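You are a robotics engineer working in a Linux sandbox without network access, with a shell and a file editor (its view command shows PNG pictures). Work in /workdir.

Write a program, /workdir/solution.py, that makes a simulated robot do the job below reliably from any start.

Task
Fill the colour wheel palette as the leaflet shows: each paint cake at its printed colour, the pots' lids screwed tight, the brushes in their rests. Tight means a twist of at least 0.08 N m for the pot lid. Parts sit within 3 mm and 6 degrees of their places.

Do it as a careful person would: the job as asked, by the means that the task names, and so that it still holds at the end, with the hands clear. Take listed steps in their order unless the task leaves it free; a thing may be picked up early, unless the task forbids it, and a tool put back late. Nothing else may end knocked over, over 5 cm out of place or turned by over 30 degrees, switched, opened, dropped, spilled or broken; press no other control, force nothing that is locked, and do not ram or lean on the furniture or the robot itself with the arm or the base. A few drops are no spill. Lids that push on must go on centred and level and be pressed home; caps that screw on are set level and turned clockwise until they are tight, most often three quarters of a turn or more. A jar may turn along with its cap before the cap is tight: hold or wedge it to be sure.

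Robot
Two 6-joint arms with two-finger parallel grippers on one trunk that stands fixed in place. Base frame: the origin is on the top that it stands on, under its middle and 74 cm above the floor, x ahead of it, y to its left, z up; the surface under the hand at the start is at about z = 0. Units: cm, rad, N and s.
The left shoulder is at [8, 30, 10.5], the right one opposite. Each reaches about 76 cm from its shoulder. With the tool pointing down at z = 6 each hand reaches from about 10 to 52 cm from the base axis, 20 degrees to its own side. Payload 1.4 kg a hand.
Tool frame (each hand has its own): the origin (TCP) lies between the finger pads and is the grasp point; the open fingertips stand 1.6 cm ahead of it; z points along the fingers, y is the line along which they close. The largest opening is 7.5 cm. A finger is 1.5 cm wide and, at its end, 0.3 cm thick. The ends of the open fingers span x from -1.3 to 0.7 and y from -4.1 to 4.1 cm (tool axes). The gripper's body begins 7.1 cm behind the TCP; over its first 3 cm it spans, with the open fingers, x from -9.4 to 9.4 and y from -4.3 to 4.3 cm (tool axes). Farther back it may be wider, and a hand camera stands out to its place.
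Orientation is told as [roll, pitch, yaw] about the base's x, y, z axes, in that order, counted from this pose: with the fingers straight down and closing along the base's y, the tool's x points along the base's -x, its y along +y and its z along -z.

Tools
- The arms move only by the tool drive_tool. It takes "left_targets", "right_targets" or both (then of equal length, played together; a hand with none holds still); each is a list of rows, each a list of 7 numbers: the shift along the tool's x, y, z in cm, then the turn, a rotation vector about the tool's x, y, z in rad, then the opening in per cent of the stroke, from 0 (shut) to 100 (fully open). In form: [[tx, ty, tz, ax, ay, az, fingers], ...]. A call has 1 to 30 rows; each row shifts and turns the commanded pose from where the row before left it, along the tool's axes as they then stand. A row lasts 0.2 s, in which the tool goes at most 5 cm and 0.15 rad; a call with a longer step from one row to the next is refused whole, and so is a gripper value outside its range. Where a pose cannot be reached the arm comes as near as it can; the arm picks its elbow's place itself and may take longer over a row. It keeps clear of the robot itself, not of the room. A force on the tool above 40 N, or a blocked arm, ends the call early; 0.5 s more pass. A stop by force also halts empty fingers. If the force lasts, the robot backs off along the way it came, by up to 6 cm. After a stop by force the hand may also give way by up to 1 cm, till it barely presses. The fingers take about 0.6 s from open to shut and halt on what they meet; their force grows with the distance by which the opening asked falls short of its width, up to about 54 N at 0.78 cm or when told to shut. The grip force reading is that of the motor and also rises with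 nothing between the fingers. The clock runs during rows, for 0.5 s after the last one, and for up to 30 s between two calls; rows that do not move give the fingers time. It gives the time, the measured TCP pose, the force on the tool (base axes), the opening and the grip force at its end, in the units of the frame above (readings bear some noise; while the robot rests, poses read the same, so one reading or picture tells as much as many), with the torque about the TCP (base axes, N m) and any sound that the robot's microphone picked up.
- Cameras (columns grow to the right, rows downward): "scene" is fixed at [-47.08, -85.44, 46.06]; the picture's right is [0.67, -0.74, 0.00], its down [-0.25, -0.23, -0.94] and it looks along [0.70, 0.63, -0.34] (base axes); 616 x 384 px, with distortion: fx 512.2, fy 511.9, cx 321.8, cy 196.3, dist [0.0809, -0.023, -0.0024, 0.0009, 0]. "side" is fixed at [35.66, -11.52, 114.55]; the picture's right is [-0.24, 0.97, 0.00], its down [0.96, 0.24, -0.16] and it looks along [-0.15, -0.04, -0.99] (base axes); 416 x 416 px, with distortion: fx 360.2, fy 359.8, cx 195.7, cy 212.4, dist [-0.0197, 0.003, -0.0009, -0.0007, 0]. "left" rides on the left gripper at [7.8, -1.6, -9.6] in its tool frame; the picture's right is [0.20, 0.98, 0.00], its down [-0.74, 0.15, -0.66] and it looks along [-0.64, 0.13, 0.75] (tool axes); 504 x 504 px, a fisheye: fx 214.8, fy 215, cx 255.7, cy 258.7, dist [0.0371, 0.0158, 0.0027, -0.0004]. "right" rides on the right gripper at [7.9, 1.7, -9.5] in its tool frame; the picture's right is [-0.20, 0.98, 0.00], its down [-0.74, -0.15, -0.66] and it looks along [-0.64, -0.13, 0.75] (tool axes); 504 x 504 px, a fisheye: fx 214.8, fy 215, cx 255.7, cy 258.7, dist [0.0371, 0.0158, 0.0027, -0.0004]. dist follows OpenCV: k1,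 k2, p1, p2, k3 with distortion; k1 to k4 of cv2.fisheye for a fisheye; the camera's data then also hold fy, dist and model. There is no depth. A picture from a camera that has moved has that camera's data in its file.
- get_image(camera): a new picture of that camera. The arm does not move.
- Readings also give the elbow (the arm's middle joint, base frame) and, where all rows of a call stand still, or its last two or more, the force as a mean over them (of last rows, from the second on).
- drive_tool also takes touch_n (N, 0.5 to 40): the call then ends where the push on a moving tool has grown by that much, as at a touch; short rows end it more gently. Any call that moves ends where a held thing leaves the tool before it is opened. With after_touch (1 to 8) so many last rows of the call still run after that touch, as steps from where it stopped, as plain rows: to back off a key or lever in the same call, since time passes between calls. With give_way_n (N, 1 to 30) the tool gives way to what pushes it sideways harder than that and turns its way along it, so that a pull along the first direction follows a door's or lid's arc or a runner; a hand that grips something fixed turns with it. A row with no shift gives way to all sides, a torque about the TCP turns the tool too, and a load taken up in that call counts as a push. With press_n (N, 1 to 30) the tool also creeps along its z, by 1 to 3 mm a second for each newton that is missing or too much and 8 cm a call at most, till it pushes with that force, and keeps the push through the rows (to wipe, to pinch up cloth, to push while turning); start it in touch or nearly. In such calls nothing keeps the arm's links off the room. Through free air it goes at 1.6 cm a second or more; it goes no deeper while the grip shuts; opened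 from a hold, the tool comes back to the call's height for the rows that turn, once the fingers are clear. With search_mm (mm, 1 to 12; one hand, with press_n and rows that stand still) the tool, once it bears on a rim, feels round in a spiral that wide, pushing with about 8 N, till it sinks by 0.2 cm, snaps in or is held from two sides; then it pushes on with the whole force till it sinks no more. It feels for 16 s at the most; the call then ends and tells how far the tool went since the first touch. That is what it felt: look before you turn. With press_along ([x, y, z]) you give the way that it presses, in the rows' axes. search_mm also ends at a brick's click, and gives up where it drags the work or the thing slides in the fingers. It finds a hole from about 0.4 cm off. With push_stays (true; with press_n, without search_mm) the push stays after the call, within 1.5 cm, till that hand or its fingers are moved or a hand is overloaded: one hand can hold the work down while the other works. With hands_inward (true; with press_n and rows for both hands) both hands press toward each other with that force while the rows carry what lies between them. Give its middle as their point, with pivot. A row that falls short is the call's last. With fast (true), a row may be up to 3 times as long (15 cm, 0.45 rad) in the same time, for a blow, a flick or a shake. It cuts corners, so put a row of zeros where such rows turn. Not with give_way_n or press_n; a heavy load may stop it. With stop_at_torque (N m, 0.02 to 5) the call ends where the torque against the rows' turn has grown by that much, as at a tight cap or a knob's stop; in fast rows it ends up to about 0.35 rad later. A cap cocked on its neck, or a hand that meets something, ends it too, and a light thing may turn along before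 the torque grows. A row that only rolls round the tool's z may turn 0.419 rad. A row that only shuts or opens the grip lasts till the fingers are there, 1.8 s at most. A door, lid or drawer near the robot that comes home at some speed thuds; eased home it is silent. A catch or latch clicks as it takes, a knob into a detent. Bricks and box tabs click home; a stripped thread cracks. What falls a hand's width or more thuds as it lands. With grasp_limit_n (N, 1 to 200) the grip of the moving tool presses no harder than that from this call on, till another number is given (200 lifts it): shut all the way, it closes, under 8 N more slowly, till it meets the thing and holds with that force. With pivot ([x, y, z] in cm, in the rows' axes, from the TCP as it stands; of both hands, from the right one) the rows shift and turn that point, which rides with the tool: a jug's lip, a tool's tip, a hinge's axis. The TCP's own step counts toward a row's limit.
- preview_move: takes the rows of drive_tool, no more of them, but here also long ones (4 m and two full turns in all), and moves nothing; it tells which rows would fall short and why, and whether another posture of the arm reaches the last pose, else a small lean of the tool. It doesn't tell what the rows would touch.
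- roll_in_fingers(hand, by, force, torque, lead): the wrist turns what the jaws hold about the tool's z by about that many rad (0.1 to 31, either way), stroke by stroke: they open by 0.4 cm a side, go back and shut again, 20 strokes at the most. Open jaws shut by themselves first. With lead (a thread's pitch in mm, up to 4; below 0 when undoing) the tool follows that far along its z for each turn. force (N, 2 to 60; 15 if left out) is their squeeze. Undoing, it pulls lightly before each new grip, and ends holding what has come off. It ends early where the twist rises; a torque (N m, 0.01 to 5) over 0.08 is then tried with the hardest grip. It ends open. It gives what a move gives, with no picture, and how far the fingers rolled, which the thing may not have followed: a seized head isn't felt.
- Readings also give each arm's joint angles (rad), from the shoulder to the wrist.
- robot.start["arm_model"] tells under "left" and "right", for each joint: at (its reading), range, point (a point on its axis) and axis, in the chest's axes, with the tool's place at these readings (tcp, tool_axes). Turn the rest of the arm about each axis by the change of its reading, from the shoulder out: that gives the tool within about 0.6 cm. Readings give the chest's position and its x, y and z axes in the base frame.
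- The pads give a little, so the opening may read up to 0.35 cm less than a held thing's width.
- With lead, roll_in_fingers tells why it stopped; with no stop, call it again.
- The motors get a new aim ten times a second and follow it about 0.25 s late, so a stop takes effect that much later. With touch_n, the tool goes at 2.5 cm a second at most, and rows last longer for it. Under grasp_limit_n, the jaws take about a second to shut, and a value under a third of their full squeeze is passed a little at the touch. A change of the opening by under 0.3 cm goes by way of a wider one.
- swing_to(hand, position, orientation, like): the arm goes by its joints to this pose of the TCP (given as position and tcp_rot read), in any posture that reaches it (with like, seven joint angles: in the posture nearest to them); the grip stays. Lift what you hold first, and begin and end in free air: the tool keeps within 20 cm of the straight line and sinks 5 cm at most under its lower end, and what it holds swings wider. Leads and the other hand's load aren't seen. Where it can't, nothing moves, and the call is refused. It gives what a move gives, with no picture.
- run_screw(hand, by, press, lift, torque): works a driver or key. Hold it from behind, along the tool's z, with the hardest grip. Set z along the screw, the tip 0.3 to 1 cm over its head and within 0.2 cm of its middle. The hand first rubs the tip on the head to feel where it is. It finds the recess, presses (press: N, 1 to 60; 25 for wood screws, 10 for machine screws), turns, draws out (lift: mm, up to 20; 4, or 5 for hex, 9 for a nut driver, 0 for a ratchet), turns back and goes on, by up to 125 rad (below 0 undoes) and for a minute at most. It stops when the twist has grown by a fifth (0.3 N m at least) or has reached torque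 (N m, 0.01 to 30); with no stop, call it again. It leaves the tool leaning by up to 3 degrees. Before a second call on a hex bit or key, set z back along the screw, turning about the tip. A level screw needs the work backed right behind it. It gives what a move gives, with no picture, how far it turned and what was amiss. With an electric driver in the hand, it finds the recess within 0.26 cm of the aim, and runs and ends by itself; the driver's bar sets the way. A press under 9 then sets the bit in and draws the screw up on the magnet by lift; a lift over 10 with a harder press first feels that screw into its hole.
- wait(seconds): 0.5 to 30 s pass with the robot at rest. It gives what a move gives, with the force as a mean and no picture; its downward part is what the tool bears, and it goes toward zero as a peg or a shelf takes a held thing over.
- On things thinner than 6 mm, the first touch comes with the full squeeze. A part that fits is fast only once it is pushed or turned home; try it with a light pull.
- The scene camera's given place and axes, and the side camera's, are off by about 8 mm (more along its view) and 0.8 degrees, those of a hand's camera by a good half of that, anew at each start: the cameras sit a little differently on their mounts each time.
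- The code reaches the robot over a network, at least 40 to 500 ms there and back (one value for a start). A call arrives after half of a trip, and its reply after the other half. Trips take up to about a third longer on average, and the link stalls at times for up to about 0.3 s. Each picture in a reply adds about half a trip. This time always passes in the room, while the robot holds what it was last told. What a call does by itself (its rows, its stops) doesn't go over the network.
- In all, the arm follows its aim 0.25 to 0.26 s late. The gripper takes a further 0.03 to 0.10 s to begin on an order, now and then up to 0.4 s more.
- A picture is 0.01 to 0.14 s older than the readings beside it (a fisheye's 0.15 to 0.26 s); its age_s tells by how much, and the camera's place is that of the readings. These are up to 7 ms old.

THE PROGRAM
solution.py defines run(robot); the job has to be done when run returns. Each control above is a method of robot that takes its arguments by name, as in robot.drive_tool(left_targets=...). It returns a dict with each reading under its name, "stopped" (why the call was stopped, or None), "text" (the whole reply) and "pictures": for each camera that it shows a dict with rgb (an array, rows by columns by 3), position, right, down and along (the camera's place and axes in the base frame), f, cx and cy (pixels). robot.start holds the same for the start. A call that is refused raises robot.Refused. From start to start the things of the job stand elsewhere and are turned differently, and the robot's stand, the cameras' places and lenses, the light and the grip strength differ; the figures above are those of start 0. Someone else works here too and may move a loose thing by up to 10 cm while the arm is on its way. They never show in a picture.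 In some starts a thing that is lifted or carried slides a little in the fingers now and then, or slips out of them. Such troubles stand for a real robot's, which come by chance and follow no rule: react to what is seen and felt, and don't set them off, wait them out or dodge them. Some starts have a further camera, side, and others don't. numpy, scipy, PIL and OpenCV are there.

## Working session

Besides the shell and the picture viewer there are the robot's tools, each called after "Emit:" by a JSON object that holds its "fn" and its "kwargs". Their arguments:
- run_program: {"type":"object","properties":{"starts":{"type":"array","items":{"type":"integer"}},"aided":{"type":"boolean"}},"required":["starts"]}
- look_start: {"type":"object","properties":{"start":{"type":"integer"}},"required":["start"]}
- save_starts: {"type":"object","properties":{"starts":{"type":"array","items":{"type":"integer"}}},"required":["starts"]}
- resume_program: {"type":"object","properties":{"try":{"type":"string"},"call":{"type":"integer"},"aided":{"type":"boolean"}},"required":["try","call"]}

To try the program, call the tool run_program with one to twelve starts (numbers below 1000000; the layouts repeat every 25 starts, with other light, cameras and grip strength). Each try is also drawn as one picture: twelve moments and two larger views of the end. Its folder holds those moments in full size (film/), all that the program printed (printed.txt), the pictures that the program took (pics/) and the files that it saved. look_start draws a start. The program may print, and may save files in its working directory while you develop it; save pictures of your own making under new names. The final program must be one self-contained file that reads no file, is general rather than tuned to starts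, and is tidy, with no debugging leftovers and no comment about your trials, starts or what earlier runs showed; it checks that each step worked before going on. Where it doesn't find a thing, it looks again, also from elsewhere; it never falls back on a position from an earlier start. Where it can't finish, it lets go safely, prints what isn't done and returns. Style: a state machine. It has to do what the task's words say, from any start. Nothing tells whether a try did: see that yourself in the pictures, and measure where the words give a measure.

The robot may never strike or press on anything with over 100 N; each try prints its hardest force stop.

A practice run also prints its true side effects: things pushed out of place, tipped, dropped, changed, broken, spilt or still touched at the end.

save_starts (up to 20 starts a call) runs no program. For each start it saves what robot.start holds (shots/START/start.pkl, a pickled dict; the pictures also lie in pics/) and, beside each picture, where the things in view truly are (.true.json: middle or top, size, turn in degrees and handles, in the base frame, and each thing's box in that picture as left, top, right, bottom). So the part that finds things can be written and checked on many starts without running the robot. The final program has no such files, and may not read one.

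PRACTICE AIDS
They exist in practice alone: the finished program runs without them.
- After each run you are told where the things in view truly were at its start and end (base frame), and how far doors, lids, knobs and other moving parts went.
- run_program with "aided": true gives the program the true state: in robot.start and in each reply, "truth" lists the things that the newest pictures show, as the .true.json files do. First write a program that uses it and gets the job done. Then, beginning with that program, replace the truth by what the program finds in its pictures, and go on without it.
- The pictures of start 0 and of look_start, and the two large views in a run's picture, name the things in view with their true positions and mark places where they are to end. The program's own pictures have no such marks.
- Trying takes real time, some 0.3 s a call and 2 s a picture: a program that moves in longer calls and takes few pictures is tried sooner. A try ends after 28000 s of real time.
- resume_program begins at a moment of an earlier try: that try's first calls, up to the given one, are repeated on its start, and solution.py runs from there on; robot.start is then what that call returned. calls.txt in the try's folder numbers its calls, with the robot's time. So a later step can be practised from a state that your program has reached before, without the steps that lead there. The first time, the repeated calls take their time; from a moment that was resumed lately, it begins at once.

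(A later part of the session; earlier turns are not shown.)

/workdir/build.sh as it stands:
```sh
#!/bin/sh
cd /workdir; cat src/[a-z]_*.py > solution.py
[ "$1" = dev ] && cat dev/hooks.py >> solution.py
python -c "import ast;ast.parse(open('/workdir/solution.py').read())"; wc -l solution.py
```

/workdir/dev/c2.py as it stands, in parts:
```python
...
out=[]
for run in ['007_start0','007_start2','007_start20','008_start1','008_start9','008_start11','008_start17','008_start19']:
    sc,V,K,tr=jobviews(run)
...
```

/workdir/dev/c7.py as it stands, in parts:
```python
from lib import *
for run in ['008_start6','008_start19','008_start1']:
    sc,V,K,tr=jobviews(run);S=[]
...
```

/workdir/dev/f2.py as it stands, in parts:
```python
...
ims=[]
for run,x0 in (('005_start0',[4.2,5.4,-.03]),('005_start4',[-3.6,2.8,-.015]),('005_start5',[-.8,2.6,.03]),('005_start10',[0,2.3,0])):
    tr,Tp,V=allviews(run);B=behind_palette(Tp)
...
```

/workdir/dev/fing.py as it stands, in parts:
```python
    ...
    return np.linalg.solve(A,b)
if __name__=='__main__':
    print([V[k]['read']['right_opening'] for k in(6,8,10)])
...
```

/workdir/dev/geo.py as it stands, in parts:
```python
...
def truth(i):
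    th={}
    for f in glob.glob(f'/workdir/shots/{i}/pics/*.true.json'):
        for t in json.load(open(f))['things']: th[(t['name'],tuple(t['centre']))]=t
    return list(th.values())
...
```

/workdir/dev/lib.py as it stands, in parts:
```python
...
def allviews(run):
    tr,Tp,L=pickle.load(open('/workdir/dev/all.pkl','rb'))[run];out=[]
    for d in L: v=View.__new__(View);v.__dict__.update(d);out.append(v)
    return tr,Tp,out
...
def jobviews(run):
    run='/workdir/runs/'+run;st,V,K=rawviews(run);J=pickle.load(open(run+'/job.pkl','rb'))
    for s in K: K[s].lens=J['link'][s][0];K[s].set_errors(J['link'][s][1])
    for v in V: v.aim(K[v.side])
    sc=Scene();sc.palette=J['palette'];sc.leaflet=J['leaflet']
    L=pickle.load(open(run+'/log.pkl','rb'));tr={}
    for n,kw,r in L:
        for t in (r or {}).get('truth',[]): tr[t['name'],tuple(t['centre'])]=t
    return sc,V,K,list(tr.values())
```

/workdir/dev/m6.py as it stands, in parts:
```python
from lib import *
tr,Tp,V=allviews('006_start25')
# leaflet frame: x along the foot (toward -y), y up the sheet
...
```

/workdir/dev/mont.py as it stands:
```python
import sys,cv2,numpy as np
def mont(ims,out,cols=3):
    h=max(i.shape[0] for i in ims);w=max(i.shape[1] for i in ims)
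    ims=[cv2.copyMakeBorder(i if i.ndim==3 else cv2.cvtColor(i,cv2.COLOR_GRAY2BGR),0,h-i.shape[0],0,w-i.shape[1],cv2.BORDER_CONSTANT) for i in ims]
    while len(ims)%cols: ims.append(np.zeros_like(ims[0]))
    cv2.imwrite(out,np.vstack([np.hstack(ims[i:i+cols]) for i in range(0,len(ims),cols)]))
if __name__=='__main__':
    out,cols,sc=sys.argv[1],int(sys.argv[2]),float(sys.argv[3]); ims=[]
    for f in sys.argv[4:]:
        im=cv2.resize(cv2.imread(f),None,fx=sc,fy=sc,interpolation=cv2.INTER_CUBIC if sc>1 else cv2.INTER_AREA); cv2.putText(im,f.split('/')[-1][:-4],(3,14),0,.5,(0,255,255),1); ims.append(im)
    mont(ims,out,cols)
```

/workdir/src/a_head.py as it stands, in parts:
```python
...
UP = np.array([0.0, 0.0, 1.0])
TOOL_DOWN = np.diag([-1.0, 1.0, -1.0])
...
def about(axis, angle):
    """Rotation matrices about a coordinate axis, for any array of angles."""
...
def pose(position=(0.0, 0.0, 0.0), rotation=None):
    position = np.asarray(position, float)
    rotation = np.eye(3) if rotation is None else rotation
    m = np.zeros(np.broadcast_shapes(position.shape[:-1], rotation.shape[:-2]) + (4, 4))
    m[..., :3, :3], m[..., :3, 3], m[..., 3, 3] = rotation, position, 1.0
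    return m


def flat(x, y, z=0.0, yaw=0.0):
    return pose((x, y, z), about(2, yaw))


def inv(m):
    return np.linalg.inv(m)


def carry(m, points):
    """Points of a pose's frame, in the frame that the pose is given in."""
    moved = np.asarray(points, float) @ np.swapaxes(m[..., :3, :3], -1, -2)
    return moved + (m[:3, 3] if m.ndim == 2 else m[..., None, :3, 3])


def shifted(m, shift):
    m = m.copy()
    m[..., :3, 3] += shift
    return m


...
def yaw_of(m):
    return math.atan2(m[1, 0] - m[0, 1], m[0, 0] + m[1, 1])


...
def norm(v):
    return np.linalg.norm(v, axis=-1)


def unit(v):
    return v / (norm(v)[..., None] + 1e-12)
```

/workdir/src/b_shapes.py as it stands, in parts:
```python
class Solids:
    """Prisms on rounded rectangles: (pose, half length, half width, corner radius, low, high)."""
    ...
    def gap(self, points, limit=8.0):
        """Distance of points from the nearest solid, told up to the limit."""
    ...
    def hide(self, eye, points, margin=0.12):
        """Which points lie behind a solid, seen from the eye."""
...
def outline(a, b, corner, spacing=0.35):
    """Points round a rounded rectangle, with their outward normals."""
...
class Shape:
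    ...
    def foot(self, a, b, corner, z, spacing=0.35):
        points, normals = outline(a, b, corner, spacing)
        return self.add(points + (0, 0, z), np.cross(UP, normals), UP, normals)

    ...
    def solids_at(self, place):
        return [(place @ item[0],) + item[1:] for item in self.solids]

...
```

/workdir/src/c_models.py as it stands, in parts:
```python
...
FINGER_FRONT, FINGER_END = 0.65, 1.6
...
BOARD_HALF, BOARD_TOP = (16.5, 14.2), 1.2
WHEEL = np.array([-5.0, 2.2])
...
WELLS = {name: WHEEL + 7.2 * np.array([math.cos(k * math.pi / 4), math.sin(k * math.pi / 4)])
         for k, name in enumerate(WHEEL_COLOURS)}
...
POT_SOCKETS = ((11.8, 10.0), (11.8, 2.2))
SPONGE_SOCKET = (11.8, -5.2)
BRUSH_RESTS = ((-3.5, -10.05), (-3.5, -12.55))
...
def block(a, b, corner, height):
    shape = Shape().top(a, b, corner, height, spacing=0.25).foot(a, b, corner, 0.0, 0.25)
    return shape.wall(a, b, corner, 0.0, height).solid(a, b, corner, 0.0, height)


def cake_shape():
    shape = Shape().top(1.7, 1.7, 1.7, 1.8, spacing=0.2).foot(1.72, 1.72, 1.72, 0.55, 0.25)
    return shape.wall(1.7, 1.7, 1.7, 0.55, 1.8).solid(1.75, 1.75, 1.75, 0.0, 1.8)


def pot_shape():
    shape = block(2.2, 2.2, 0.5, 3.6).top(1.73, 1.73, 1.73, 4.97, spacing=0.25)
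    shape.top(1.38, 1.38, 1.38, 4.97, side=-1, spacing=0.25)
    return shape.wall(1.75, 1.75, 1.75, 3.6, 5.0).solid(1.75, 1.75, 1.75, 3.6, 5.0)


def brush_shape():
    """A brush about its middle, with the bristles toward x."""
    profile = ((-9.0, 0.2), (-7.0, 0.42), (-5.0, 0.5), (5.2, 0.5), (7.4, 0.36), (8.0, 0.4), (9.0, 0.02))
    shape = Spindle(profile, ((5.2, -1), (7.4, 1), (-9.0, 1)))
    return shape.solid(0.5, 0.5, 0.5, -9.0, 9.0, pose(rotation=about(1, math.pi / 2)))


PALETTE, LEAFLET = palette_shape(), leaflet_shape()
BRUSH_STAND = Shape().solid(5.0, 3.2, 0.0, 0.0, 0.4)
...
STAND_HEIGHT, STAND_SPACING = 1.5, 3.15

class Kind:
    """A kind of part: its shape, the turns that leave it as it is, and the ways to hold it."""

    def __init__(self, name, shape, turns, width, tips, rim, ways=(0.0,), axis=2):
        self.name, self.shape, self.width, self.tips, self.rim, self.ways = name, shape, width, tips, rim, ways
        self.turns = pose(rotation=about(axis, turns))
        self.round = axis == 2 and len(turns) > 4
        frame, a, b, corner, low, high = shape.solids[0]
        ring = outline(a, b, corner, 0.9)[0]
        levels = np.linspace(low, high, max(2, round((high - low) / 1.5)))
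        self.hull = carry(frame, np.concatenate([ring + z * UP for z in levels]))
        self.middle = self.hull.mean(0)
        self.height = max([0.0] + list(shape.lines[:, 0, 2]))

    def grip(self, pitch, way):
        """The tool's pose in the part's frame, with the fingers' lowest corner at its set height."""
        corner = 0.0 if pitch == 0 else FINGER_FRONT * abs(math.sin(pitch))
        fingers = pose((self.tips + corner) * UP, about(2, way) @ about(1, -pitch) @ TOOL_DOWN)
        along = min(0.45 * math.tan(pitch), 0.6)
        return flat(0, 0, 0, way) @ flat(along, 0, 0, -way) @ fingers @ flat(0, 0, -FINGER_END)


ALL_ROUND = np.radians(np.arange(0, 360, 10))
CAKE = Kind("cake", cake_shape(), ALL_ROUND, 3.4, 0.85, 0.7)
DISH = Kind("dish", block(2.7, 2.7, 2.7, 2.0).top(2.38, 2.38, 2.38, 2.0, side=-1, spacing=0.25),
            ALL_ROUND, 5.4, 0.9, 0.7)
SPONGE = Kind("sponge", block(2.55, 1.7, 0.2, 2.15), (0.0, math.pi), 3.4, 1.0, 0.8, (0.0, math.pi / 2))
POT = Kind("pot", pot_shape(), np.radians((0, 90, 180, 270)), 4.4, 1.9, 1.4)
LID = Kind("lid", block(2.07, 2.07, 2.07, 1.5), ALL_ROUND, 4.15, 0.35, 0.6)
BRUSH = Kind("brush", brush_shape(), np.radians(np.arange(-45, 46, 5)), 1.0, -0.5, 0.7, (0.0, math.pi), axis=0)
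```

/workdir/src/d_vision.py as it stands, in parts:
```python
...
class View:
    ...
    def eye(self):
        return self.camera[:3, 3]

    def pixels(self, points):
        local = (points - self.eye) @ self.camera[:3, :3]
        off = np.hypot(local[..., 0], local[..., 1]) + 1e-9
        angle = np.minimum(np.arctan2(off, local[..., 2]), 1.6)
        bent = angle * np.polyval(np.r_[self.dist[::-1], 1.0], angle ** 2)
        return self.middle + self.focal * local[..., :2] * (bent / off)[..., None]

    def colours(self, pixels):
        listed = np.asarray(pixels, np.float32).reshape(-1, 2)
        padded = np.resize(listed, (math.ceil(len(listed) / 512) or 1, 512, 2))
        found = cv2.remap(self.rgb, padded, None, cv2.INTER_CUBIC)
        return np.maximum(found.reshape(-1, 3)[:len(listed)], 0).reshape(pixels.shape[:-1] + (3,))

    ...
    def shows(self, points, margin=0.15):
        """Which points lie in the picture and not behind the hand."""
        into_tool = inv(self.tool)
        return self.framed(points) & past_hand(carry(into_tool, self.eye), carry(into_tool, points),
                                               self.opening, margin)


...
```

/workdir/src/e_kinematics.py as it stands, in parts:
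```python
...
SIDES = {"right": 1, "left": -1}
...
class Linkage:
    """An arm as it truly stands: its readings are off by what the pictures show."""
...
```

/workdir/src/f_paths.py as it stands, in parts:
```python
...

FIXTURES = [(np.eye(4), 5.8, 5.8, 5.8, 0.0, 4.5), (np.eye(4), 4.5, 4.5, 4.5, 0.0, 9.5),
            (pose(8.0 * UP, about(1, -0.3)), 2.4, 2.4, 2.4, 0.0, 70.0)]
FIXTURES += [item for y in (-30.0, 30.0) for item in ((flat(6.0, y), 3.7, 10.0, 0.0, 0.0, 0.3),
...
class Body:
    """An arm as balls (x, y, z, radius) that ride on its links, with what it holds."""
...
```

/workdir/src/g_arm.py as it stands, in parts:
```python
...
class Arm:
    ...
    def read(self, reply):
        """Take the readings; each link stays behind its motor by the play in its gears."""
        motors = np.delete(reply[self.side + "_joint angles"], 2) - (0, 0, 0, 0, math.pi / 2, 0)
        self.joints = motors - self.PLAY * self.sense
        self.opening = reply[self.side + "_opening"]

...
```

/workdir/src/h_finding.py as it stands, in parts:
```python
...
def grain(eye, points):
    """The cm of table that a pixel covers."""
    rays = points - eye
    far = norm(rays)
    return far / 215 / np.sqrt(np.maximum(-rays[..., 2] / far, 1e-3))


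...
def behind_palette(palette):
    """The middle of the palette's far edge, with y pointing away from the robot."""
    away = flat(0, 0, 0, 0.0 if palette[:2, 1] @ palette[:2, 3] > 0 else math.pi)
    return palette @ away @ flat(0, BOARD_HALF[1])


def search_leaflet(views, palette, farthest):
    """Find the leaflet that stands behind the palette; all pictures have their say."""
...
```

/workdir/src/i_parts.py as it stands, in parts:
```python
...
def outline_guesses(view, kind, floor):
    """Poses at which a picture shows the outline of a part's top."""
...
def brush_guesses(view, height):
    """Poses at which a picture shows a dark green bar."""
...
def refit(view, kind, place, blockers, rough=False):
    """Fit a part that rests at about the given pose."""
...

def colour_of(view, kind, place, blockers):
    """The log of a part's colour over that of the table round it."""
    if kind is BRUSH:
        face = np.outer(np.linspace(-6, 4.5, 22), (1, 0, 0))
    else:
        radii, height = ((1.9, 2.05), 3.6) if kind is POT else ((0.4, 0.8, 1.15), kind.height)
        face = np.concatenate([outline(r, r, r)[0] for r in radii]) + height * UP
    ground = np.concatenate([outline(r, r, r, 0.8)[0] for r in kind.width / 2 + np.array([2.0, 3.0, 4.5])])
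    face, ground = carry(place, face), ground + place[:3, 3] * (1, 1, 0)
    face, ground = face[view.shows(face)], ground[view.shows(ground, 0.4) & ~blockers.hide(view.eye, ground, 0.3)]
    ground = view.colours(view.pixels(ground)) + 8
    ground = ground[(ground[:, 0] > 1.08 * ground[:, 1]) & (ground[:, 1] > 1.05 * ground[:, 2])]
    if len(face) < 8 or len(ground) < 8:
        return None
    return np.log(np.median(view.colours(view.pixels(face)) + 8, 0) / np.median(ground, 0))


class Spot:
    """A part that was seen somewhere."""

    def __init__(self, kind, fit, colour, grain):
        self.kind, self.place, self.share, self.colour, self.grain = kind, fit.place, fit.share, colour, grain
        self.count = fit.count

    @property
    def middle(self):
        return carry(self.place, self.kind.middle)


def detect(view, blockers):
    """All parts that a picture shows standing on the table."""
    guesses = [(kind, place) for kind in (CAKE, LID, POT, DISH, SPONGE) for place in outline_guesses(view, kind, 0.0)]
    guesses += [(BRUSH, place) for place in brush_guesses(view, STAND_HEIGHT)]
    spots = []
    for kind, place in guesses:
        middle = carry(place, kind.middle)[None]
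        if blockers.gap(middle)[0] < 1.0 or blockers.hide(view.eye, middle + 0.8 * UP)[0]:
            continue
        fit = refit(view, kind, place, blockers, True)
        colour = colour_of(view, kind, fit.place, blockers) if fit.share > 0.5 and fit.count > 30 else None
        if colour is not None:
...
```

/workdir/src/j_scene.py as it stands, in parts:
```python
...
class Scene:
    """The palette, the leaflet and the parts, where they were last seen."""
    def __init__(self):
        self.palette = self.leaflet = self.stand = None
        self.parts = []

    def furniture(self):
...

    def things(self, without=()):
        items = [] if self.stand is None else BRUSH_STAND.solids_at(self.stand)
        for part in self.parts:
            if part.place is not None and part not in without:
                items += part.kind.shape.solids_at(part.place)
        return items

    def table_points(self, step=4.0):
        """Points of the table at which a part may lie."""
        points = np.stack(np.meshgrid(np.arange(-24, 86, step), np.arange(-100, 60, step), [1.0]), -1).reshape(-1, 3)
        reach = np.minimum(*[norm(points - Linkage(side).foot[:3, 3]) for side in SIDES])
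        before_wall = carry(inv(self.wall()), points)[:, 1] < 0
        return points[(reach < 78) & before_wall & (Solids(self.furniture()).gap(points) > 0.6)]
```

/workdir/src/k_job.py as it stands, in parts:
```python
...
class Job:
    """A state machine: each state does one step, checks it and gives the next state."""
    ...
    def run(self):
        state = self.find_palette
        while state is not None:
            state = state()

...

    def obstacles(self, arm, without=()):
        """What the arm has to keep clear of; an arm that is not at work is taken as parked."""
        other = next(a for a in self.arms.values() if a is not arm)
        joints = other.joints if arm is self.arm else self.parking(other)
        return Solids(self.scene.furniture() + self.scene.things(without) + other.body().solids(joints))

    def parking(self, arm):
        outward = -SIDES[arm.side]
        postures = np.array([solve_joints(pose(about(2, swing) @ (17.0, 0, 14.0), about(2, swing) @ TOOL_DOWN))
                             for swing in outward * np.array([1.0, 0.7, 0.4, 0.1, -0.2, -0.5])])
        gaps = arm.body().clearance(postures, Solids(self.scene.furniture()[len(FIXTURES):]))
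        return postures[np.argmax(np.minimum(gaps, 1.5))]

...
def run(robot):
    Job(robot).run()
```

```bash
cd /workdir; python - <<'E'
s=open('/workdir/src/i_parts.py').read()
a=s.index('def colour_of(')
s=s[:a]+'''def colour_of(view, kind, place, blockers):
    """A part's colour against that of the table round it: brightness, red over green, blue over green."""
    if kind is BRUSH:
        face = np.outer(np.linspace(-6, 4.5, 22), (1, 0, 0))
    else:
        radii, height = ((1.9, 2.05), 3.6) if kind is POT else ((0.4, 0.8, 1.15), kind.height)
        face = np.concatenate([outline(r, r, r)[0] for r in radii]) + height * UP
    aside = np.array([5.5, 7.0] if kind is BRUSH else [2.0, 3.0, 4.5]) + kind.width / 2
    ground = np.concatenate([outline(r, r, r, 0.8)[0] for r in aside]) + place[:3, 3] * (1, 1, 0)
    ground = view.colours(view.pixels(ground[view.shows(ground, 0.4) & ~blockers.hide(view.eye, ground, 0.3)])) + 8
    wood = (ground[:, 0] > 1.08 * ground[:, 1]) & (ground[:, 1] > 1.05 * ground[:, 2])
    face = carry(place, face)
    face = view.colours(view.pixels(face[view.shows(face)])) + 8
    if len(face) < 8 or wood.sum() < max(8, 0.35 * len(wood)):
        return None
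    red, green, blue = np.log(np.median(face, 0) / np.median(ground[wood], 0))
    return np.array([(red + green + blue) / 3, red - green, blue - green])


class Spot:
    """A loose part that was seen somewhere."""

    def __init__(self, kind, place, colour, coarse):
        self.kind, self.place, self.colour, self.coarse = kind, place, colour, coarse
        self.weight, self.trust = coarse ** -2, 1.0

    @property
    def middle(self):
        return carry(self.place, self.kind.middle)

    def solids(self):
        return self.kind.shape.solids_at(self.place)

    def unlike(self, name):
        return norm((self.colour - self.kind.colours[name]) / (0.2 if self.kind is CAKE else 0.3, 0.075, 0.075))

    def merge(self, other):
        if other.coarse < 1.4 * self.coarse:
            self.place, self.coarse = other.place, other.coarse
        self.colour = np.average([self.colour, other.colour], 0, [self.weight, other.weight])
        self.weight, self.trust = self.weight + other.weight, min(self.trust + 1, 2.5)


def detect(view, blockers):
    """All parts that a picture shows standing on the table."""
    guesses = [(kind, place) for kind in (CAKE, LID, POT, DISH, SPONGE) for place in outline_guesses(view, kind, 0.0)]
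    guesses += [(BRUSH, place) for place in brush_guesses(view, STAND_HEIGHT)]
    found, spots = [], []
    for kind, place in guesses:
        middle = carry(place, kind.middle)[None]
        colour = colour_of(view, kind, place, blockers)
        if colour is None or blockers.gap(middle)[0] < 1.0 or blockers.hide(view.eye, middle + 0.8 * UP)[0]:
            continue
        spot = Spot(kind, place, colour, grain(view.eye, middle[0]))
        if min(map(spot.unlike, kind.colours)) < 3.6:
            fit = refit(view, kind, place, blockers, True)
            if fit.share > 0.64 and fit.count > 30:
                spot.place = fit.place
                found.append((fit.share + 0.2 * (kind is POT), spot))
    for _, spot in sorted(found, key=lambda item: -item[0]):
        taken = Solids([item for other in spots for item in other.solids()])
        top = spot.place[:3, 3] + spot.kind.height * UP
        if taken.gap(spot.middle[None])[0] > 0.8 and not taken.hide(view.eye, top[None], -0.2)[0]:
            spots.append(spot)
    return spots
'''
open('/workdir/src/i_parts.py','w').write(s)

s=open('/workdir/src/c_models.py').read()
a=s.index('class Kind:')
s=s[:a]+'''class Kind:
    """A kind of part: its shape and colours, the turns that leave it as it is, and how it is held.

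    tips is the height of the fingertips on it; rim is how deep it sinks into its place.
    """

    def __init__(self, shape, colours, turns, width, tips, rim, ways=(0.0,), axis=2):
        self.shape, self.colours, self.width, self.tips, self.rim, self.ways = shape, colours, width, tips, rim, ways
        self.turns = pose(rotation=about(axis, turns))
        self.round = axis == 2 and len(turns) > 4
        frame, a, b, corner, low, high = shape.solids[0]
        ring = outline(a, b, corner, 0.9)[0]
        levels = np.linspace(low, high, max(2, round((high - low) / 1.5)))
        self.hull = carry(frame, np.concatenate([ring + z * UP for z in levels]))
        self.middle = self.hull.mean(0)
        self.height = max([0.0] + list(shape.lines[:, 0, 2]))

    def grip(self, pitch, way):
        """The tool's pose in the part's frame, with the fingers' lowest corner at its set height."""
        corner = FINGER_FRONT * abs(math.sin(pitch))
        fingers = pose((min(0.45 * math.tan(pitch), 0.6), 0, self.tips + corner), about(1, -pitch) @ TOOL_DOWN)
        return flat(0, 0, 0, way) @ fingers @ flat(0, 0, -FINGER_END)


# Colours are told against the table's, as logs: brightness, red over green, blue over green.
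PAINTS = dict(pink=(0.02, 0.73, 0.72), red=(-0.45, 1.0, 0.22), orange=(-0.21, 0.51, -0.52), yellow=(0.0, 0.01, -1.08),
              green=(-0.47, -0.89, -0.44), teal=(-0.27, -1.1, 0.29), blue=(-0.35, -0.48, 0.95),
              purple=(-0.29, 0.26, 0.99), grey=(-0.04, -0.15, 0.27), brown=(-0.57, 0.21, 0.01),
              black=(-0.83, -0.14, 0.28), white=(0.56, -0.16, 0.26))
ALL_ROUND = np.radians(np.arange(0, 360, 10))
CAKE = Kind(cake_shape(), PAINTS, ALL_ROUND, 3.4, 0.85, 0.7)
DISH = Kind(block(2.7, 2.7, 2.7, 2.0).top(2.38, 2.38, 2.38, 2.0, side=-1, spacing=0.25),
            dict(dish=(0.25, -0.13, 0.2)), ALL_ROUND, 5.4, 0.9, 0.7)
SPONGE = Kind(block(2.55, 1.7, 0.2, 2.15), dict(sponge=(0.06, 0.01, -0.42)), (0.0, math.pi), 3.4, 1.0, 0.8,
              (0.0, math.pi / 2))
BRUSH = Kind(brush_shape(), dict(brush=(-0.4, -0.52, 0.1)), np.radians(np.arange(-45, 46, 5)), 1.0, -0.5, 0.7,
             (0.0, math.pi), axis=0)
POT = Kind(pot_shape(), dict(pot=(0.13, -0.31, 0.34)), np.radians((0, 90, 180, 270)), 4.4, 1.9, 1.4)
LID = Kind(block(2.07, 2.07, 2.07, 1.5), dict(lid=(-0.59, -0.56, 0.71)), ALL_ROUND, 4.15, 0.35, 1.2)


class Part:
    """A part of the kit, with its place in the palette's frame."""

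    def __init__(self, name, kind, at, height=BOARD_TOP):
        self.name, self.kind, self.seat = name, kind, flat(*at, height)
        self.seated, self.setbacks = False, 0


def kit():
    """The parts, in the order of the leaflet's steps."""
    return ([Part(name, CAKE, WELLS[name]) for name in PAINTS]
            + [Part("dish", DISH, WHEEL), Part("sponge", SPONGE, SPONGE_SOCKET)]
            + [Part("brush", BRUSH, at, 2.27) for at in BRUSH_RESTS]
            + [Part("pot", POT, at) for at in POT_SOCKETS]
            + [Part("lid", LID, at, BOARD_TOP + POT.height - LID.rim) for at in POT_SOCKETS])
'''
open('/workdir/src/c_models.py','w').write(s)

s=open('/workdir/src/j_scene.py').read()
s=s.replace("""        self.parts = []
""","""        self.parts, self.spots = kit(), []
""")
a=s.index('    def things(');b=s.index('    def table_points')
s=s[:a]+'''    def seated(self, without=None, palette=None):
        palette = self.palette if palette is None else palette
        return [item for part in self.parts if part.seated and part is not without
                for item in part.kind.shape.solids_at(palette @ part.seat)]

    def things(self, without=None):
        items = [] if self.stand is None else BRUSH_STAND.solids_at(self.stand)
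        return items + self.seated(without) + [item for s in self.spots if s is not without for item in s.solids()]

    def observe(self, view, arms=()):
        """Bring the list of loose parts up to date with a picture."""
        fixed = self.furniture() + self.seated() + list(arms)
        found = detect(view, Solids(fixed))
        for old in list(self.spots):
            near = [new for new in found if Solids(old.solids()).gap(new.middle[None])[0] < 0.4]
            same = [new for new in near if new.kind is old.kind and norm(new.colour - old.colour) < 0.6]
            top = old.place[:3, 3] + old.kind.height * UP + np.r_[np.eye(3), -np.eye(3)] * (1.5, 1.5, 0)
            others = Solids(fixed + [item for s in self.spots if s is not old for item in s.solids()])
            if same:
                old.merge(same[0])
                found.remove(same[0])
            elif view.shows(top, 0.4).all() and not others.hide(view.eye, top, 0.5).any():
                old.trust -= np.interp(grain(view.eye, old.middle), (0.1, 0.17), (1.3, 0.0))
            elif near:
                old.trust -= 0.5
        self.spots = [spot for spot in self.spots if spot.trust > 0] + found
        for a, b in itertools.combinations([s.place for s in self.spots if s.kind is BRUSH], 2):
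            if abs(norm(a[:3, 3] - b[:3, 3]) - STAND_SPACING) < 0.8:
                self.stand = flat(*(a + b)[:2, 3] / 2, 0.0, yaw_of(a))

    def whereabouts(self):
        """Which spot each loose part most likely is."""
        parts = [part for part in self.parts if not part.seated]
        costs = np.array([[spot.unlike(part.name) - 0.3 * spot.trust - 0.01 * k if spot.kind is part.kind else 9.0
                           for k, spot in enumerate(self.spots)] for part in parts]).reshape(len(parts), -1)
        pairs = zip(*linear_sum_assignment(np.minimum(costs, 3.0)))
        return {parts[i]: self.spots[j] for i, j in pairs if costs[i, j] < 3.0}

'''+s[b:]
open('/workdir/src/j_scene.py','w').write(s)
E
cd dev; cat > d1.py <<'E'
from lib import *
from multiprocessing import Pool
RUNS=['007_start0','007_start2','007_start20','008_start1','008_start9','008_start11','008_start17','008_start19','005_start0','005_start10','005_start4','005_start5','006_start25']
def load(run):
    if run[:3] in('005','006'):
        _,Tp,V=allviews([k for k in pickle.load(open('all.pkl','rb')) if k.endswith(run)][0]);sc=Scene();sc.palette=Tp;sc.leaflet=search_leaflet(V,Tp,4.0)
    else: sc,V,K,tr=jobviews(run)
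    return sc,V
def one(run):
    sc,V=load(run);t=time.time();tr={t['name'].split()[0].replace('mixing','dish'):t for t in geo.truth(int(run.split('start')[1]))};done=None
    for iv,v in enumerate(V):
        sc.observe(v)
        if done is None and len(sc.whereabouts())==20: done=iv+1
    w=sc.whereabouts()
    err={p.name:round(norm(s.middle[:2]-tr[p.name]['centre'][:2]),1) for p,s in w.items() if p.name in tr}
    print(run,len(V),'done',done,'s/view',round((time.time()-t)/len(V),1),'missing',[p.name for p in sc.parts if p not in w],'extra',[(list(s.kind.colours)[0],s.middle.round(0),s.trust) for s in sc.spots if s not in w.values()],'err',{k:e for k,e in err.items() if e>.7},'worst',max((round(s.unlike(p.name),1),p.name) for p,s in w.items()))
    print('    ',[(p.name,s.middle[:2].round(1).tolist(),round(math.degrees(yaw_of(s.place))),s.colour.round(2).tolist()) for p,s in w.items() if p.name=='brush'],flush=True)
    return run,[(p.name,s.place) for p,s in w.items()],sc.palette,sc.leaflet,sc.stand
if __name__=='__main__':
    pickle.dump(Pool(2).map(one,RUNS,1),open('det.pkl','wb'))
E
OMP_NUM_THREADS=1 python d1.py
```

```text
007_start0 28 done 27 s/view 1.5 missing [] extra [] err {'pink': np.float64(0.9), 'yellow': np.float64(1.3), 'black': np.float64(1.1), 'white': np.float64(1.0), 'dish': np.float64(1.1)} worst (np.float64(2.0), 'lid')
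     [('brush', [44.2, -48.0], -100, [-0.59, -0.54, 0.07]), ('brush', [47.4, -49.0], -100, [-0.5, -0.49, 0.11])]
007_start2 32 done None s/view 1.4 missing ['brush'] extra [] err {'pink': np.float64(1.0), 'red': np.float64(1.6), 'green': np.float64(1.8), 'teal': np.float64(1.5), 'purple': np.float64(0.8), 'black': np.float64(0.9)} worst (np.float64(1.5), 'lid')
     [('brush', [65.4, -30.4], -46, [-0.52, -0.53, 0.09])]
008_start1 21 done None s/view 1.4 missing ['sponge'] extra [('pot', array([28., -1.,  2.]), 1.0)] err {'red': np.float64(0.9), 'green': np.float64(1.0), 'teal': np.float64(1.5), 'blue': np.float64(0.8), 'grey': np.float64(0.8)} worst (np.float64(1.8), 'lid')
     [('brush', [48.5, -52.9], -98, [-0.3100000023841858, -0.5, 0.10999999940395355]), ('brush', [51.7, -53.4], -98, [-0.7200000286102295, -0.5, 0.10000000149011612])]
007_start20 31 done None s/view 1.5 missing ['purple', 'pot'] extra [] err {'pink': np.float64(0.9), 'red': np.float64(2.1), 'orange': np.float64(1.1), 'yellow': np.float64(1.0), 'green': np.float64(2.4), 'teal': np.float64(2.3), 'white': np.float64(1.1)} worst (np.float64(3.4), 'lid')
     [('brush', [49.7, -40.9], -83, [-0.54, -0.55, 0.06]), ('brush', [53.0, -40.5], -83, [-0.5, -0.48, 0.1])]
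008_start9 20 done None s/view 1.4 missing ['pink', 'dish'] extra [] err {'red': np.float64(1.8), 'orange': np.float64(1.0), 'yellow': np.float64(1.0), 'green': np.float64(2.1), 'teal': np.float64(1.9), 'grey': np.float64(1.0), 'black': np.float64(1.2), 'white': np.float64(1.2)} worst (np.float64(2.5), 'brush')
     [('brush', [45.0, -55.3], -76, [-0.79, -0.59, 0.04]), ('brush', [48.2, -54.5], -76, [-0.7200000286102295, -0.6200000047683716, -0.03999999910593033])]
008_start11 18 done None s/view 1.4 missing ['black', 'lid'] extra [] err {'red': np.float64(1.5), 'yellow': np.float64(0.9), 'green': np.float64(1.1), 'teal': np.float64(1.2), 'blue': np.float64(0.9), 'grey': np.float64(0.9), 'brown': np.float64(0.9), 'white': np.float64(0.9), 'dish': np.float64(1.1)} worst (np.float64(1.2), 'purple')
     [('brush', [65.7, -23.9], -49, [-0.48, -0.5, 0.06]), ('brush', [68.3, -21.8], -49, [-0.61, -0.57, 0.09])]
008_start17 18 done None s/view 1.4 missing ['green', 'purple', 'sponge'] extra [] err {} worst (np.float64(2.8), 'lid')
     [('brush', [50.7, -54.8], -66, [-0.49, -0.63, 0.0]), ('brush', [53.7, -53.1], -66, [-0.51, -0.5, 0.1])]
008_start19 20 done 18 s/view 1.5 missing ['lid'] extra [] err {'red': np.float64(0.9), 'green': np.float64(0.8), 'teal': np.float64(1.0), 'blue': np.float64(0.8)} worst (np.float64(2.0), 'lid')
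     [('brush', [48.8, -48.2], -87, [-0.56, -0.5, 0.09]), ('brush', [45.6, -48.3], -87, [-0.38, -0.43, 0.11])]
005_start0 22 done None s/view 1.4 missing ['pink', 'green', 'purple', 'sponge', 'lid'] extra [] err {} worst (np.float64(0.9), 'brush')
     [('brush', [45.0, -46.3], 82, [-0.54, -0.48, 0.09]), ('brush', [47.8, -48.2], -99, [-0.6700000166893005, -0.5199999809265137, 0.10999999940395355])]
005_start10 22 done None s/view 1.3 missing ['red', 'green', 'teal', 'blue', 'purple', 'black', 'sponge'] extra [] err {} worst (np.float64(0.7), 'yellow')
     [('brush', [44.2, -38.8], -87, [-0.42, -0.52, 0.07]), ('brush', [47.5, -38.7], -87, [-0.45, -0.5, 0.11])]
005_start4 22 done None s/view 1.2 missing ['pink', 'green', 'teal', 'purple', 'grey', 'black', 'dish', 'sponge', 'pot'] extra [('pink', array([38., 13.,  1.]), 1.0)] err {} worst (np.float64(1.3), 'brush')
     [('brush', [52.5, -47.6], -105, [-0.4300000071525574, -0.4699999988079071, 0.15000000596046448]), ('brush', [55.7, -48.5], -106, [-0.5199999809265137, -0.4699999988079071, 0.17000000178813934])]
005_start5 22 done None s/view 1.2 missing ['pink', 'yellow', 'green', 'teal', 'blue', 'purple', 'brown', 'black', 'pot', 'lid'] extra [] err {'grey': np.float64(35.2)} worst (np.float64(2.5), 'grey')
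     [('brush', [45.2, -37.2], 91, [-0.52, -0.53, 0.07]), ('brush', [48.2, -35.2], 89, [-0.58, -0.53, 0.08])]
006_start25 21 done None s/view 1.0 missing ['pink', 'red', 'green', 'blue', 'purple', 'grey', 'brown', 'lid'] extra [('pink', array([ 41., -61.,   1.]), np.float64(1.0))] err {} worst (np.float64(2.5), 'lid')
     [('brush', [44.2, -47.5], -99, [-0.19, -0.44, 0.14]), ('brush', [47.5, -47.6], -100, [-0.28, -0.43, 0.14])]
```

```bash
cd /workdir/dev; python - <<'E'
from lib import *
for run,parts,pal,leaf,stand in pickle.load(open('det.pkl','rb'))[:8]:
    tr={t['name'].split()[0].replace('mixing','dish'):t for t in geo.truth(int(run.split('start')[1]))}
    A=np.array([P[:2,3] for n,P in parts if n in tr]+[pal[:2,3]])@(1,1j);B=np.array([tr[n]['centre'][:2] for n,P in parts if n in tr]+[tr['colour']['centre'][:2]])@(1,1j)
    M=np.c_[A,np.ones(len(A))];x=np.linalg.lstsq(M,B,rcond=None)[0]
    J=pickle.load(open('/workdir/runs/'+run+'/job.pkl','rb'))
    print(run,'scale',abs(x[0]).round(4),'rot',np.angle(x[0]).round(3),'shift',x[1].round(2),'res',abs(M@x-B).round(1),'pal',(B-A)[-1].round(1))
    for s in SIDES: print('    ',J['link'][s][1].round(3))
E
```

```text
007_start0 scale 0.9999 rot 0.011 shift (-0.66+0.02j) res [0.1 0.3 0.1 0.3 0.3 0.1 0.2 0.2 0.2 0.2 0.2 0.2 0.2 0.1] pal (-0.4+0.4j)
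     [-0.01  -0.     0.025 -0.031 -0.008 -0.019  0.052 -0.186  0.536  0.001 -0.006 -0.002  0.006  0.     0.002]
     [-0.012 -0.018  0.009 -0.046 -0.013 -0.032 -0.052  0.186  0.302  0.02   0.004 -0.003 -0.004  0.004 -0.002]
007_start2 scale 0.9854 rot -0.024 shift (0.36-0.13j) res [0.4 0.2 0.4 0.1 0.3 0.3 0.1 0.3 0.2 0.2 0.2 0.1 0.1 0.1] pal (-0.6-0.7j)
     [ 0.012 -0.009  0.007 -0.039 -0.016 -0.001 -0.078 -0.159  0.254 -0.01   0.003  0.003  0.     0.007 -0.   ]
     [ 0.02  -0.004  0.024  0.005  0.011  0.077  0.078  0.159  0.182  0.01  -0.003  0.005  0.     0.008  0.01 ]
007_start20 scale 0.9971 rot 0.031 shift (1.04-0.45j) res [0.4 0.  0.4 0.4 0.  0.1 0.3 0.3 0.4 0.4 0.4 0.1 0.1] pal (1.4+0.6j)
     [-0.033 -0.008  0.029  0.069 -0.025  0.031  0.133 -0.134  0.154  0.     0.002 -0.008  0.002  0.001  0.003]
     [-0.022 -0.01   0.024 -0.02  -0.007  0.003 -0.133  0.134  0.162  0.012 -0.011 -0.005 -0.001  0.007 -0.002]
008_start1 scale 0.9986 rot -0.011 shift (-0.51+0.37j) res [0.2 0.6 0.2 0.3 0.6 0.5 0.5 0.5 0.4 0.2 0.5 0.2 0.3 0.5] pal (-1.2+0.2j)
     [-0.003  0.004 -0.004 -0.048  0.01  -0.05  -0.033  0.414 -0.058  0.005 -0.008 -0.001  0.016 -0.01   0.007]
     [ 0.016  0.011  0.016 -0.031 -0.003 -0.035  0.033 -0.414  0.428  0.015 -0.017  0.004  0.    -0.002 -0.001]
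008_start9 scale 0.9949 rot 0.018 shift (1.11-0.14j) res [0.1 0.2 0.2 0.1 0.  0.4 0.2 0.1 0.2 0.3 0.4 0.3] pal (1.1+0.7j)
     [-0.023 -0.001  0.004  0.061 -0.001 -0.022  0.079  0.004 -0.275 -0.001 -0.011 -0.005 -0.002 -0.006 -0.001]
     [-0.01   0.006  0.016  0.001  0.037 -0.005 -0.079 -0.004  0.02   0.002 -0.008 -0.002 -0.006 -0.004 -0.003]
008_start11 scale 0.9932 rot -0.01 shift (-0.59+0.39j) res [0.7 0.4 0.3 0.4 0.4 0.2 0.1 0.1 0.1 0.5 0.3 0.2 0.2] pal (-1-0.1j)
     [-0.004  0.005  0.009 -0.051 -0.007 -0.048  0.003  0.221  0.089 -0.006 -0.01  -0.001  0.005  0.    -0.003]
     [ 0.003 -0.012  0.023 -0.033 -0.028 -0.045 -0.003 -0.221 -0.306  0.003 -0.008  0.001  0.007  0.005 -0.001]
008_start17 scale 0.9928 rot 0.008 shift (0.08-0.12j) res [0.3 0.2 0.2 0.2 0.1 0.2 0.2 0.2 0.1 0.1 0.2 0.2] pal 0.1j
     [-0.006  0.009  0.018 -0.02  -0.007 -0.009  0.004 -0.141  0.316 -0.005 -0.02  -0.001  0.003 -0.001  0.004]
     [ 0.004  0.021  0.011 -0.023  0.014 -0.013 -0.004  0.141  0.132 -0.001 -0.019  0.001 -0.002  0.004  0.005]
008_start19 scale 1.0037 rot 0.003 shift (0.35-0.25j) res [0.2 0.5 0.2 0.1 0.2 0.5 0.4 0.4 0.2 0.4 0.4 0.2 0.2 0.5] pal (0.2+0.1j)
     [-0.021  0.001  0.022  0.003 -0.054  0.021  0.048 -0.18   0.2    0.001 -0.003 -0.005  0.004 -0.002 -0.01 ]
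     [ 0.001 -0.013  0.014  0.007 -0.013  0.002 -0.048  0.18   0.105  0.026 -0.004  0.     0.003 -0.002 -0.006]
```

```bash
cd /workdir; git init -q 2>/dev/null; git add src dev/*.py build.sh 2>/dev/null; git -c user.name=a -c user.email=a@b commit -qm wip; mv src/k_job.py src/m_job.py; cat > src/k_plans.py <<'E'


# ------------------------------------------------------------------ choosing how to take and put a part

PITCHES = np.radians((0, 10, 20, 30, 38, 45, 50, -10, -20, -30))
PICK_ROOM, PUT_ROOM = 1.3, 0.7


def hover_for_pick(kind):
    return max(kind.height, 0.5) - kind.tips + 2.0


def hover_for_put(kind):
    return kind.rim + 1.0


def posture_costs(linkage, tools, hover, opening, solids):
    """How awkward each tool pose is: it has to be in reach and clear, also when raised to hover."""
    joints = np.array([linkage.joints(shifted(tools, rise * UP)) for rise in (0.3, hover)])
    room = linkage.room(joints).min(0)
    costs, able = np.full(room.shape, np.inf), room > 0.07
    body = Body(linkage, opening)
    gaps = body.gaps(joints[:, able], solids).min(0)
    gaps = np.where(body.radii > 1.3, gaps / 2 - 0.05, gaps)
    awkward = np.log1p(np.exp((0.7 - gaps) / 0.25).sum(-1) / 4) + 0.06 / room[able]
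    costs[able] = np.where(gaps.min(-1) > 0.15, awkward + np.square(joints[0, able]) @ (0, 0, 0, 0, 0.6, 0.06), np.inf)
    return costs


class Hand:
    """The ways in which one arm can hold a kind of part, among the given obstacles."""

    def __init__(self, arm, kind, solids):
        self.arm, self.kind, self.solids = arm, kind, solids
        ways = list(itertools.product(PITCHES, kind.ways))
        self.grips = np.array([kind.grip(*way) for way in ways])
        self.pitches, self.ways = np.array(ways).T
        self.widths = np.where(abs(np.sin(self.ways)) > 0.5, 2 * kind.hull[:, 0].max(), kind.width)

    def costs(self, place, hover, room):
        """For each grip and each turn of the part, what it costs to hold it at a place."""
        tools = place @ self.kind.turns @ self.grips[:, None]
        costs = np.zeros(tools.shape[:2])
        for width in set(self.widths):
            rows = self.widths == width
            costs[rows] = posture_costs(self.arm.linkage, tools[rows], hover, width + room, self.solids)
        return costs + (1.2 * self.pitches ** 2 + 0.3 * (self.widths - self.kind.width))[:, None]

    def pick_costs(self, place):
        return self.costs(place, hover_for_pick(self.kind), PICK_ROOM)

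    def put_costs(self, place):
        return self.costs(place, hover_for_put(self.kind), PUT_ROOM)

    def seat_costs(self, palette, part):
        """As put_costs, but the camera has to see the palette, and a lid has to turn on from there."""
        place = palette @ part.seat
        costs = self.put_costs(place) + 2.0 * self.pitches[:, None] ** 2
        cameras = place @ self.kind.turns @ self.grips[:, None] @ self.arm.linkage.mount
        points = carry(inv(cameras), carry(palette, PALETTE.lines[::20, 0]))
        seen = ((unit(points)[..., 2] > 0.5) & (unit(points)[..., 1] < 0.3)).mean(-1)
        costs += 0.25 / (seen + 0.01)
        if self.kind is LID:
            costs = np.mean([np.roll(costs, k, 1) for k in range(7)], 0) + 20 * self.pitches[:, None] ** 2
        return costs


class Move:
    """One arm takes a part from a place and puts it at another; both are turned to suit the grip."""

    def __init__(self, hand, source, pick_costs, goal, put_costs, final):
        totals = pick_costs.min(1) + put_costs.min(1)
        k = totals.argmin()
        self.arm, self.grip, self.width, self.way = hand.arm, hand.grips[k], hand.widths[k], hand.ways[k]
        self.source = source @ hand.kind.turns[pick_costs[k].argmin()]
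        self.turn = hand.kind.turns[put_costs[k].argmin()]
        self.goal, self.final, self.cost = goal @ self.turn, final, totals[k]


def free_places(scene, spot, near, count):
    """Places on the table, well clear of everything, where a part may be set down for a while."""
    known = [s.middle for s in scene.spots] + [Linkage(side).foot[:3, 3] for side in SIDES]
    known += list(carry(scene.palette, outline(*BOARD_HALF, 0.1, 8.0)[0])) + scene.cleared
    hull = cv2.convexHull(np.array(known, np.float32)[:, :2].copy())
    points = np.array([p for p in scene.table_points(2.0) if cv2.pointPolygonTest(hull, tuple(p[:2]), False) > 0])
    yaws = np.radians((0, 45, 90, 135) if spot.kind is BRUSH else (0,))
    places = np.concatenate([pose(points * (1, 1, 0) + spot.kind.floor * UP, about(2, yaw_of(spot.place) + yaw))
                             for yaw in yaws])
    gaps = Solids(scene.furniture() + scene.things(spot)).gap(carry(places, spot.kind.hull)).min(1)
    liking = np.minimum(gaps, 3.5) - 0.08 * np.mean([norm(places[:, :3, 3] - point) for point in near], 0)
    chosen = []
    for k in np.argsort(-liking):
        if gaps[k] > 1.8 and all(norm((places[k] - other)[:3] * (3, 3, 0, 1)).sum() > 4.5 for other in chosen):
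            chosen.append(places[k])
            if len(chosen) == count:
                break
    return chosen


def plan_move(scene, hands, part, spot, working):
    """The next move for a part: straight to its place, or first to where it is better taken from."""
    picks = [hand.pick_costs(spot.place) + 0.15 * (hand.arm is not working) for hand in hands]
    seats = [hand.seat_costs(scene.palette, part) for hand in hands]
    seat = scene.palette @ part.seat
    moves = [Move(hand, spot.place, pick, seat, put, True) for hand, pick, put in zip(hands, picks, seats)]
    bounds = min(pick.min() for pick in picks) + min(put.min() for put in seats) + 3.5
    if min(move.cost for move in moves) > bounds:
        takers = [hand.arm.linkage.base[:3, 3] for hand, costs in zip(hands * 2, picks + seats) if costs.min() < np.inf]
        for place in free_places(scene, spot, takers + [spot.middle], 16):
            onward = min(Move(hand, place, hand.pick_costs(place), seat, put, True).cost
                         for hand, put in zip(hands, seats) if put.min() < np.inf)
            for hand, pick in zip(hands, picks):
                if pick.min() < np.inf and onward < np.inf:
                    moves.append(Move(hand, spot.place, pick, place, hand.put_costs(place), False))
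                    moves[-1].cost += onward + 0.5
    return min(moves, key=lambda move: move.cost)
E
python - <<'E'
s=open('/workdir/src/c_models.py').read()
s=s.replace("""        self.height = max([0.0] + list(shape.lines[:, 0, 2]))
""","""        self.height = max([0.0] + list(shape.lines[:, 0, 2]))
        self.floor = -self.hull[:, 2].min() if axis == 2 else width / 2
""")
open('/workdir/src/c_models.py','w').write(s)
s=open('/workdir/src/j_scene.py').read()
s=s.replace("self.parts, self.spots = kit(), []","self.parts, self.spots, self.cleared = kit(), [], []")
open('/workdir/src/j_scene.py','w').write(s)
s=open('/workdir/src/f_paths.py').read()
s=s.replace("""FIXTURES = [(np.eye(4), 5.8, 5.8, 5.8, 0.0, 4.5), (np.eye(4), 4.5, 4.5, 4.5, 0.0, 9.5),
            (pose(8.0 * UP, about(1, -0.3)), 2.4, 2.4, 2.4, 0.0, 70.0)]""","""FIXTURES = [(np.eye(4), 6.1, 6.1, 6.1, 0.0, 4.5), (np.eye(4), 5.0, 5.0, 5.0, 0.0, 9.5),
            (pose(8.0 * UP, about(1, -0.3)), 3.0, 3.0, 3.0, 0.0, 70.0)]""")
open('/workdir/src/f_paths.py','w').write(s)
E
cd dev; cat > p1.py <<'E'
from lib import *
from multiprocessing import Pool
import sys
class R:
    start=pickle.load(open('/workdir/shots/0/start.pkl','rb'))
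DET={r[0].split('start')[1]:r for r in pickle.load(open('det.pkl','rb'))[::-1]}
def mk(i):
    job=Job(R);sc=job.scene;tr=geo.truth(i)
    for t in tr:
        n=t['name'].split()[0];P=flat(*t['centre'][:2],0,math.radians(t.get('turn_deg',t.get('turn',0)) or 0))
        if n=='colour': sc.palette=P;sc.leaflet=behind_palette(P)@flat(0,3.5)
        else:
            k,n={'mixing':(DISH,'dish'),'water':(POT,'pot')}.get(n,(CAKE,n));sc.spots.append(Spot(k,P,np.array(k.colours[n]),.1))
    if str(i) in DET:
        _,parts,pal,leaf,stand=DET[str(i)];T=sc.palette@inv(pal);sc.leaflet=T@leaf;sc.stand=None if stand is None else T@stand
        for n,P in parts:
            k=dict(brush=BRUSH,sponge=SPONGE,lid=LID).get(n)
            if k: sc.spots.append(Spot(k,T@P,np.array(k.colours[n]),.1))
    return job
def one(i):
    job=mk(i);sc=job.scene;out=[];t=time.time()
    for a in job.arms.values(): a.joints=job.parking(a)
    for part in sc.parts:
        spot=sc.whereabouts().get(part)
        if spot is None: part.seated=True;continue
        txt=part.name[:3]+':'
        for k in range(3):
            hands=[Hand(a,part.kind,job.obstacles(a,spot)) for a in job.arms.values()]
            m=plan_move(sc,hands,part,spot,job.arm);job.arm=m.arm
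            txt+='%s%d(%.1f)'%(m.arm.side[0].upper(),round(math.degrees(math.asin((flat(0,0,0,-m.way)@m.grip)[0,2]))),m.cost)
            if m.final or m.cost==np.inf: break
            spot.place=m.goal
        out.append(txt);sc.cleared.append(spot.middle);sc.spots.remove(spot);part.seated=True
    print(i,round(time.time()-t),' '.join(out),flush=True)
if __name__=='__main__':
    print(geo.truth(0)[0])
    Pool(2).map(one,[int(a) for a in sys.argv[1:]],1)
E
python - <<'E'
s=open('/workdir/src/m_job.py').read()
s=s.replace("def obstacles(self, arm, without=()):","def obstacles(self, arm, without=None):")
open('/workdir/src/m_job.py','w').write(s)
E
OMP_NUM_THREADS=1 python p1.py 0 1 2 20
```

```text
{'name': 'colour wheel palette', 'centre': [31.7, -18.6, 1.3], 'size': [33.0, 28.4, 2.6], 'yaw': -88.0, 'tilt': 0, 'foot_top_z': [0.0, 2.6], 'box': [-4, 115, 47, 202]}
0 2 pin:R0(inf) red:R-10(2.9) ora:R0(inf) yel:R0(inf) gre:R10(2.6) tea:R10(2.6) blu:R0(inf) pur:R0(inf) gre:R10(2.9) bro:R0(inf) bla:R0(inf) whi:R0(inf) dis:R0(inf) spo:R38(4.1) bru:R30(3.3) bru:R20(3.2) pot:R10(1.9) pot:R10(1.7) lid:R20(6.7) lid:R0(inf)
1 2 pin:R0(inf) red:R10(2.7) ora:R0(inf) yel:R0(inf) gre:R10(2.6) tea:R10(2.6) blu:R0(inf) pur:R0(inf) gre:R10(2.6) bro:R0(inf) bla:R0(inf) whi:R0(inf) dis:R0(inf) bru:R45(6.5) bru:R38(5.2) pot:R10(2.1) pot:R10(1.8) lid:R30(10.0) lid:R45(8.6)R10(4.6)
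20 3 pin:L20(3.0) red:R0(inf) ora:R10(2.6) yel:L20(2.7) gre:R30(4.2) tea:R0(inf) blu:R20(2.7) pur:L30(3.6) gre:R20(2.9) bro:R20(2.8) bla:L10(2.8) whi:L20(2.6) dis:L20(2.4) spo:R10(2.8) bru:R-30(5.1) bru:R0(inf) pot:R0(inf) pot:R0(inf) lid:L50(10.7)R10(4.9) lid:R0(4.7)bash: git: command not found
multiprocessing.pool.RemoteTraceback: 
"""
Traceback (most recent call last):
  File "/workdir/dev/p1.py", line 21, in one
    job=mk(i);sc=job.scene;out=[];t=time.time()
  File "/workdir/dev/p1.py", line 15, in mk
    _,parts,pal,leaf,stand=DET[str(i)];T=sc.palette@inv(pal);sc.leaflet=T@leaf;sc.stand=None if stand is None else T@stand
                                                                        ~^~~~~
ValueError: matmul: Input operand 1 does not have enough dimensions (has 0, gufunc core with signature (n?,k),(k,m?)->(n?,m?) requires 1)
"""

The above exception was the direct cause of the following exception:

Traceback (most recent call last):
  File "/workdir/dev/p1.py", line 37, in <module>
    Pool(2).map(one,[int(a) for a in sys.argv[1:]],1)
    ~~~~~~~~~~~^^^^^^^^^^^^^^^^^^^^^^^^^^^^^^^^^^^^^^
ValueError: matmul: Input operand 1 does not have enough dimensions (has 0, gufunc core with signature (n?,k),(k,m?)->(n?,m?) requires 1)
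```

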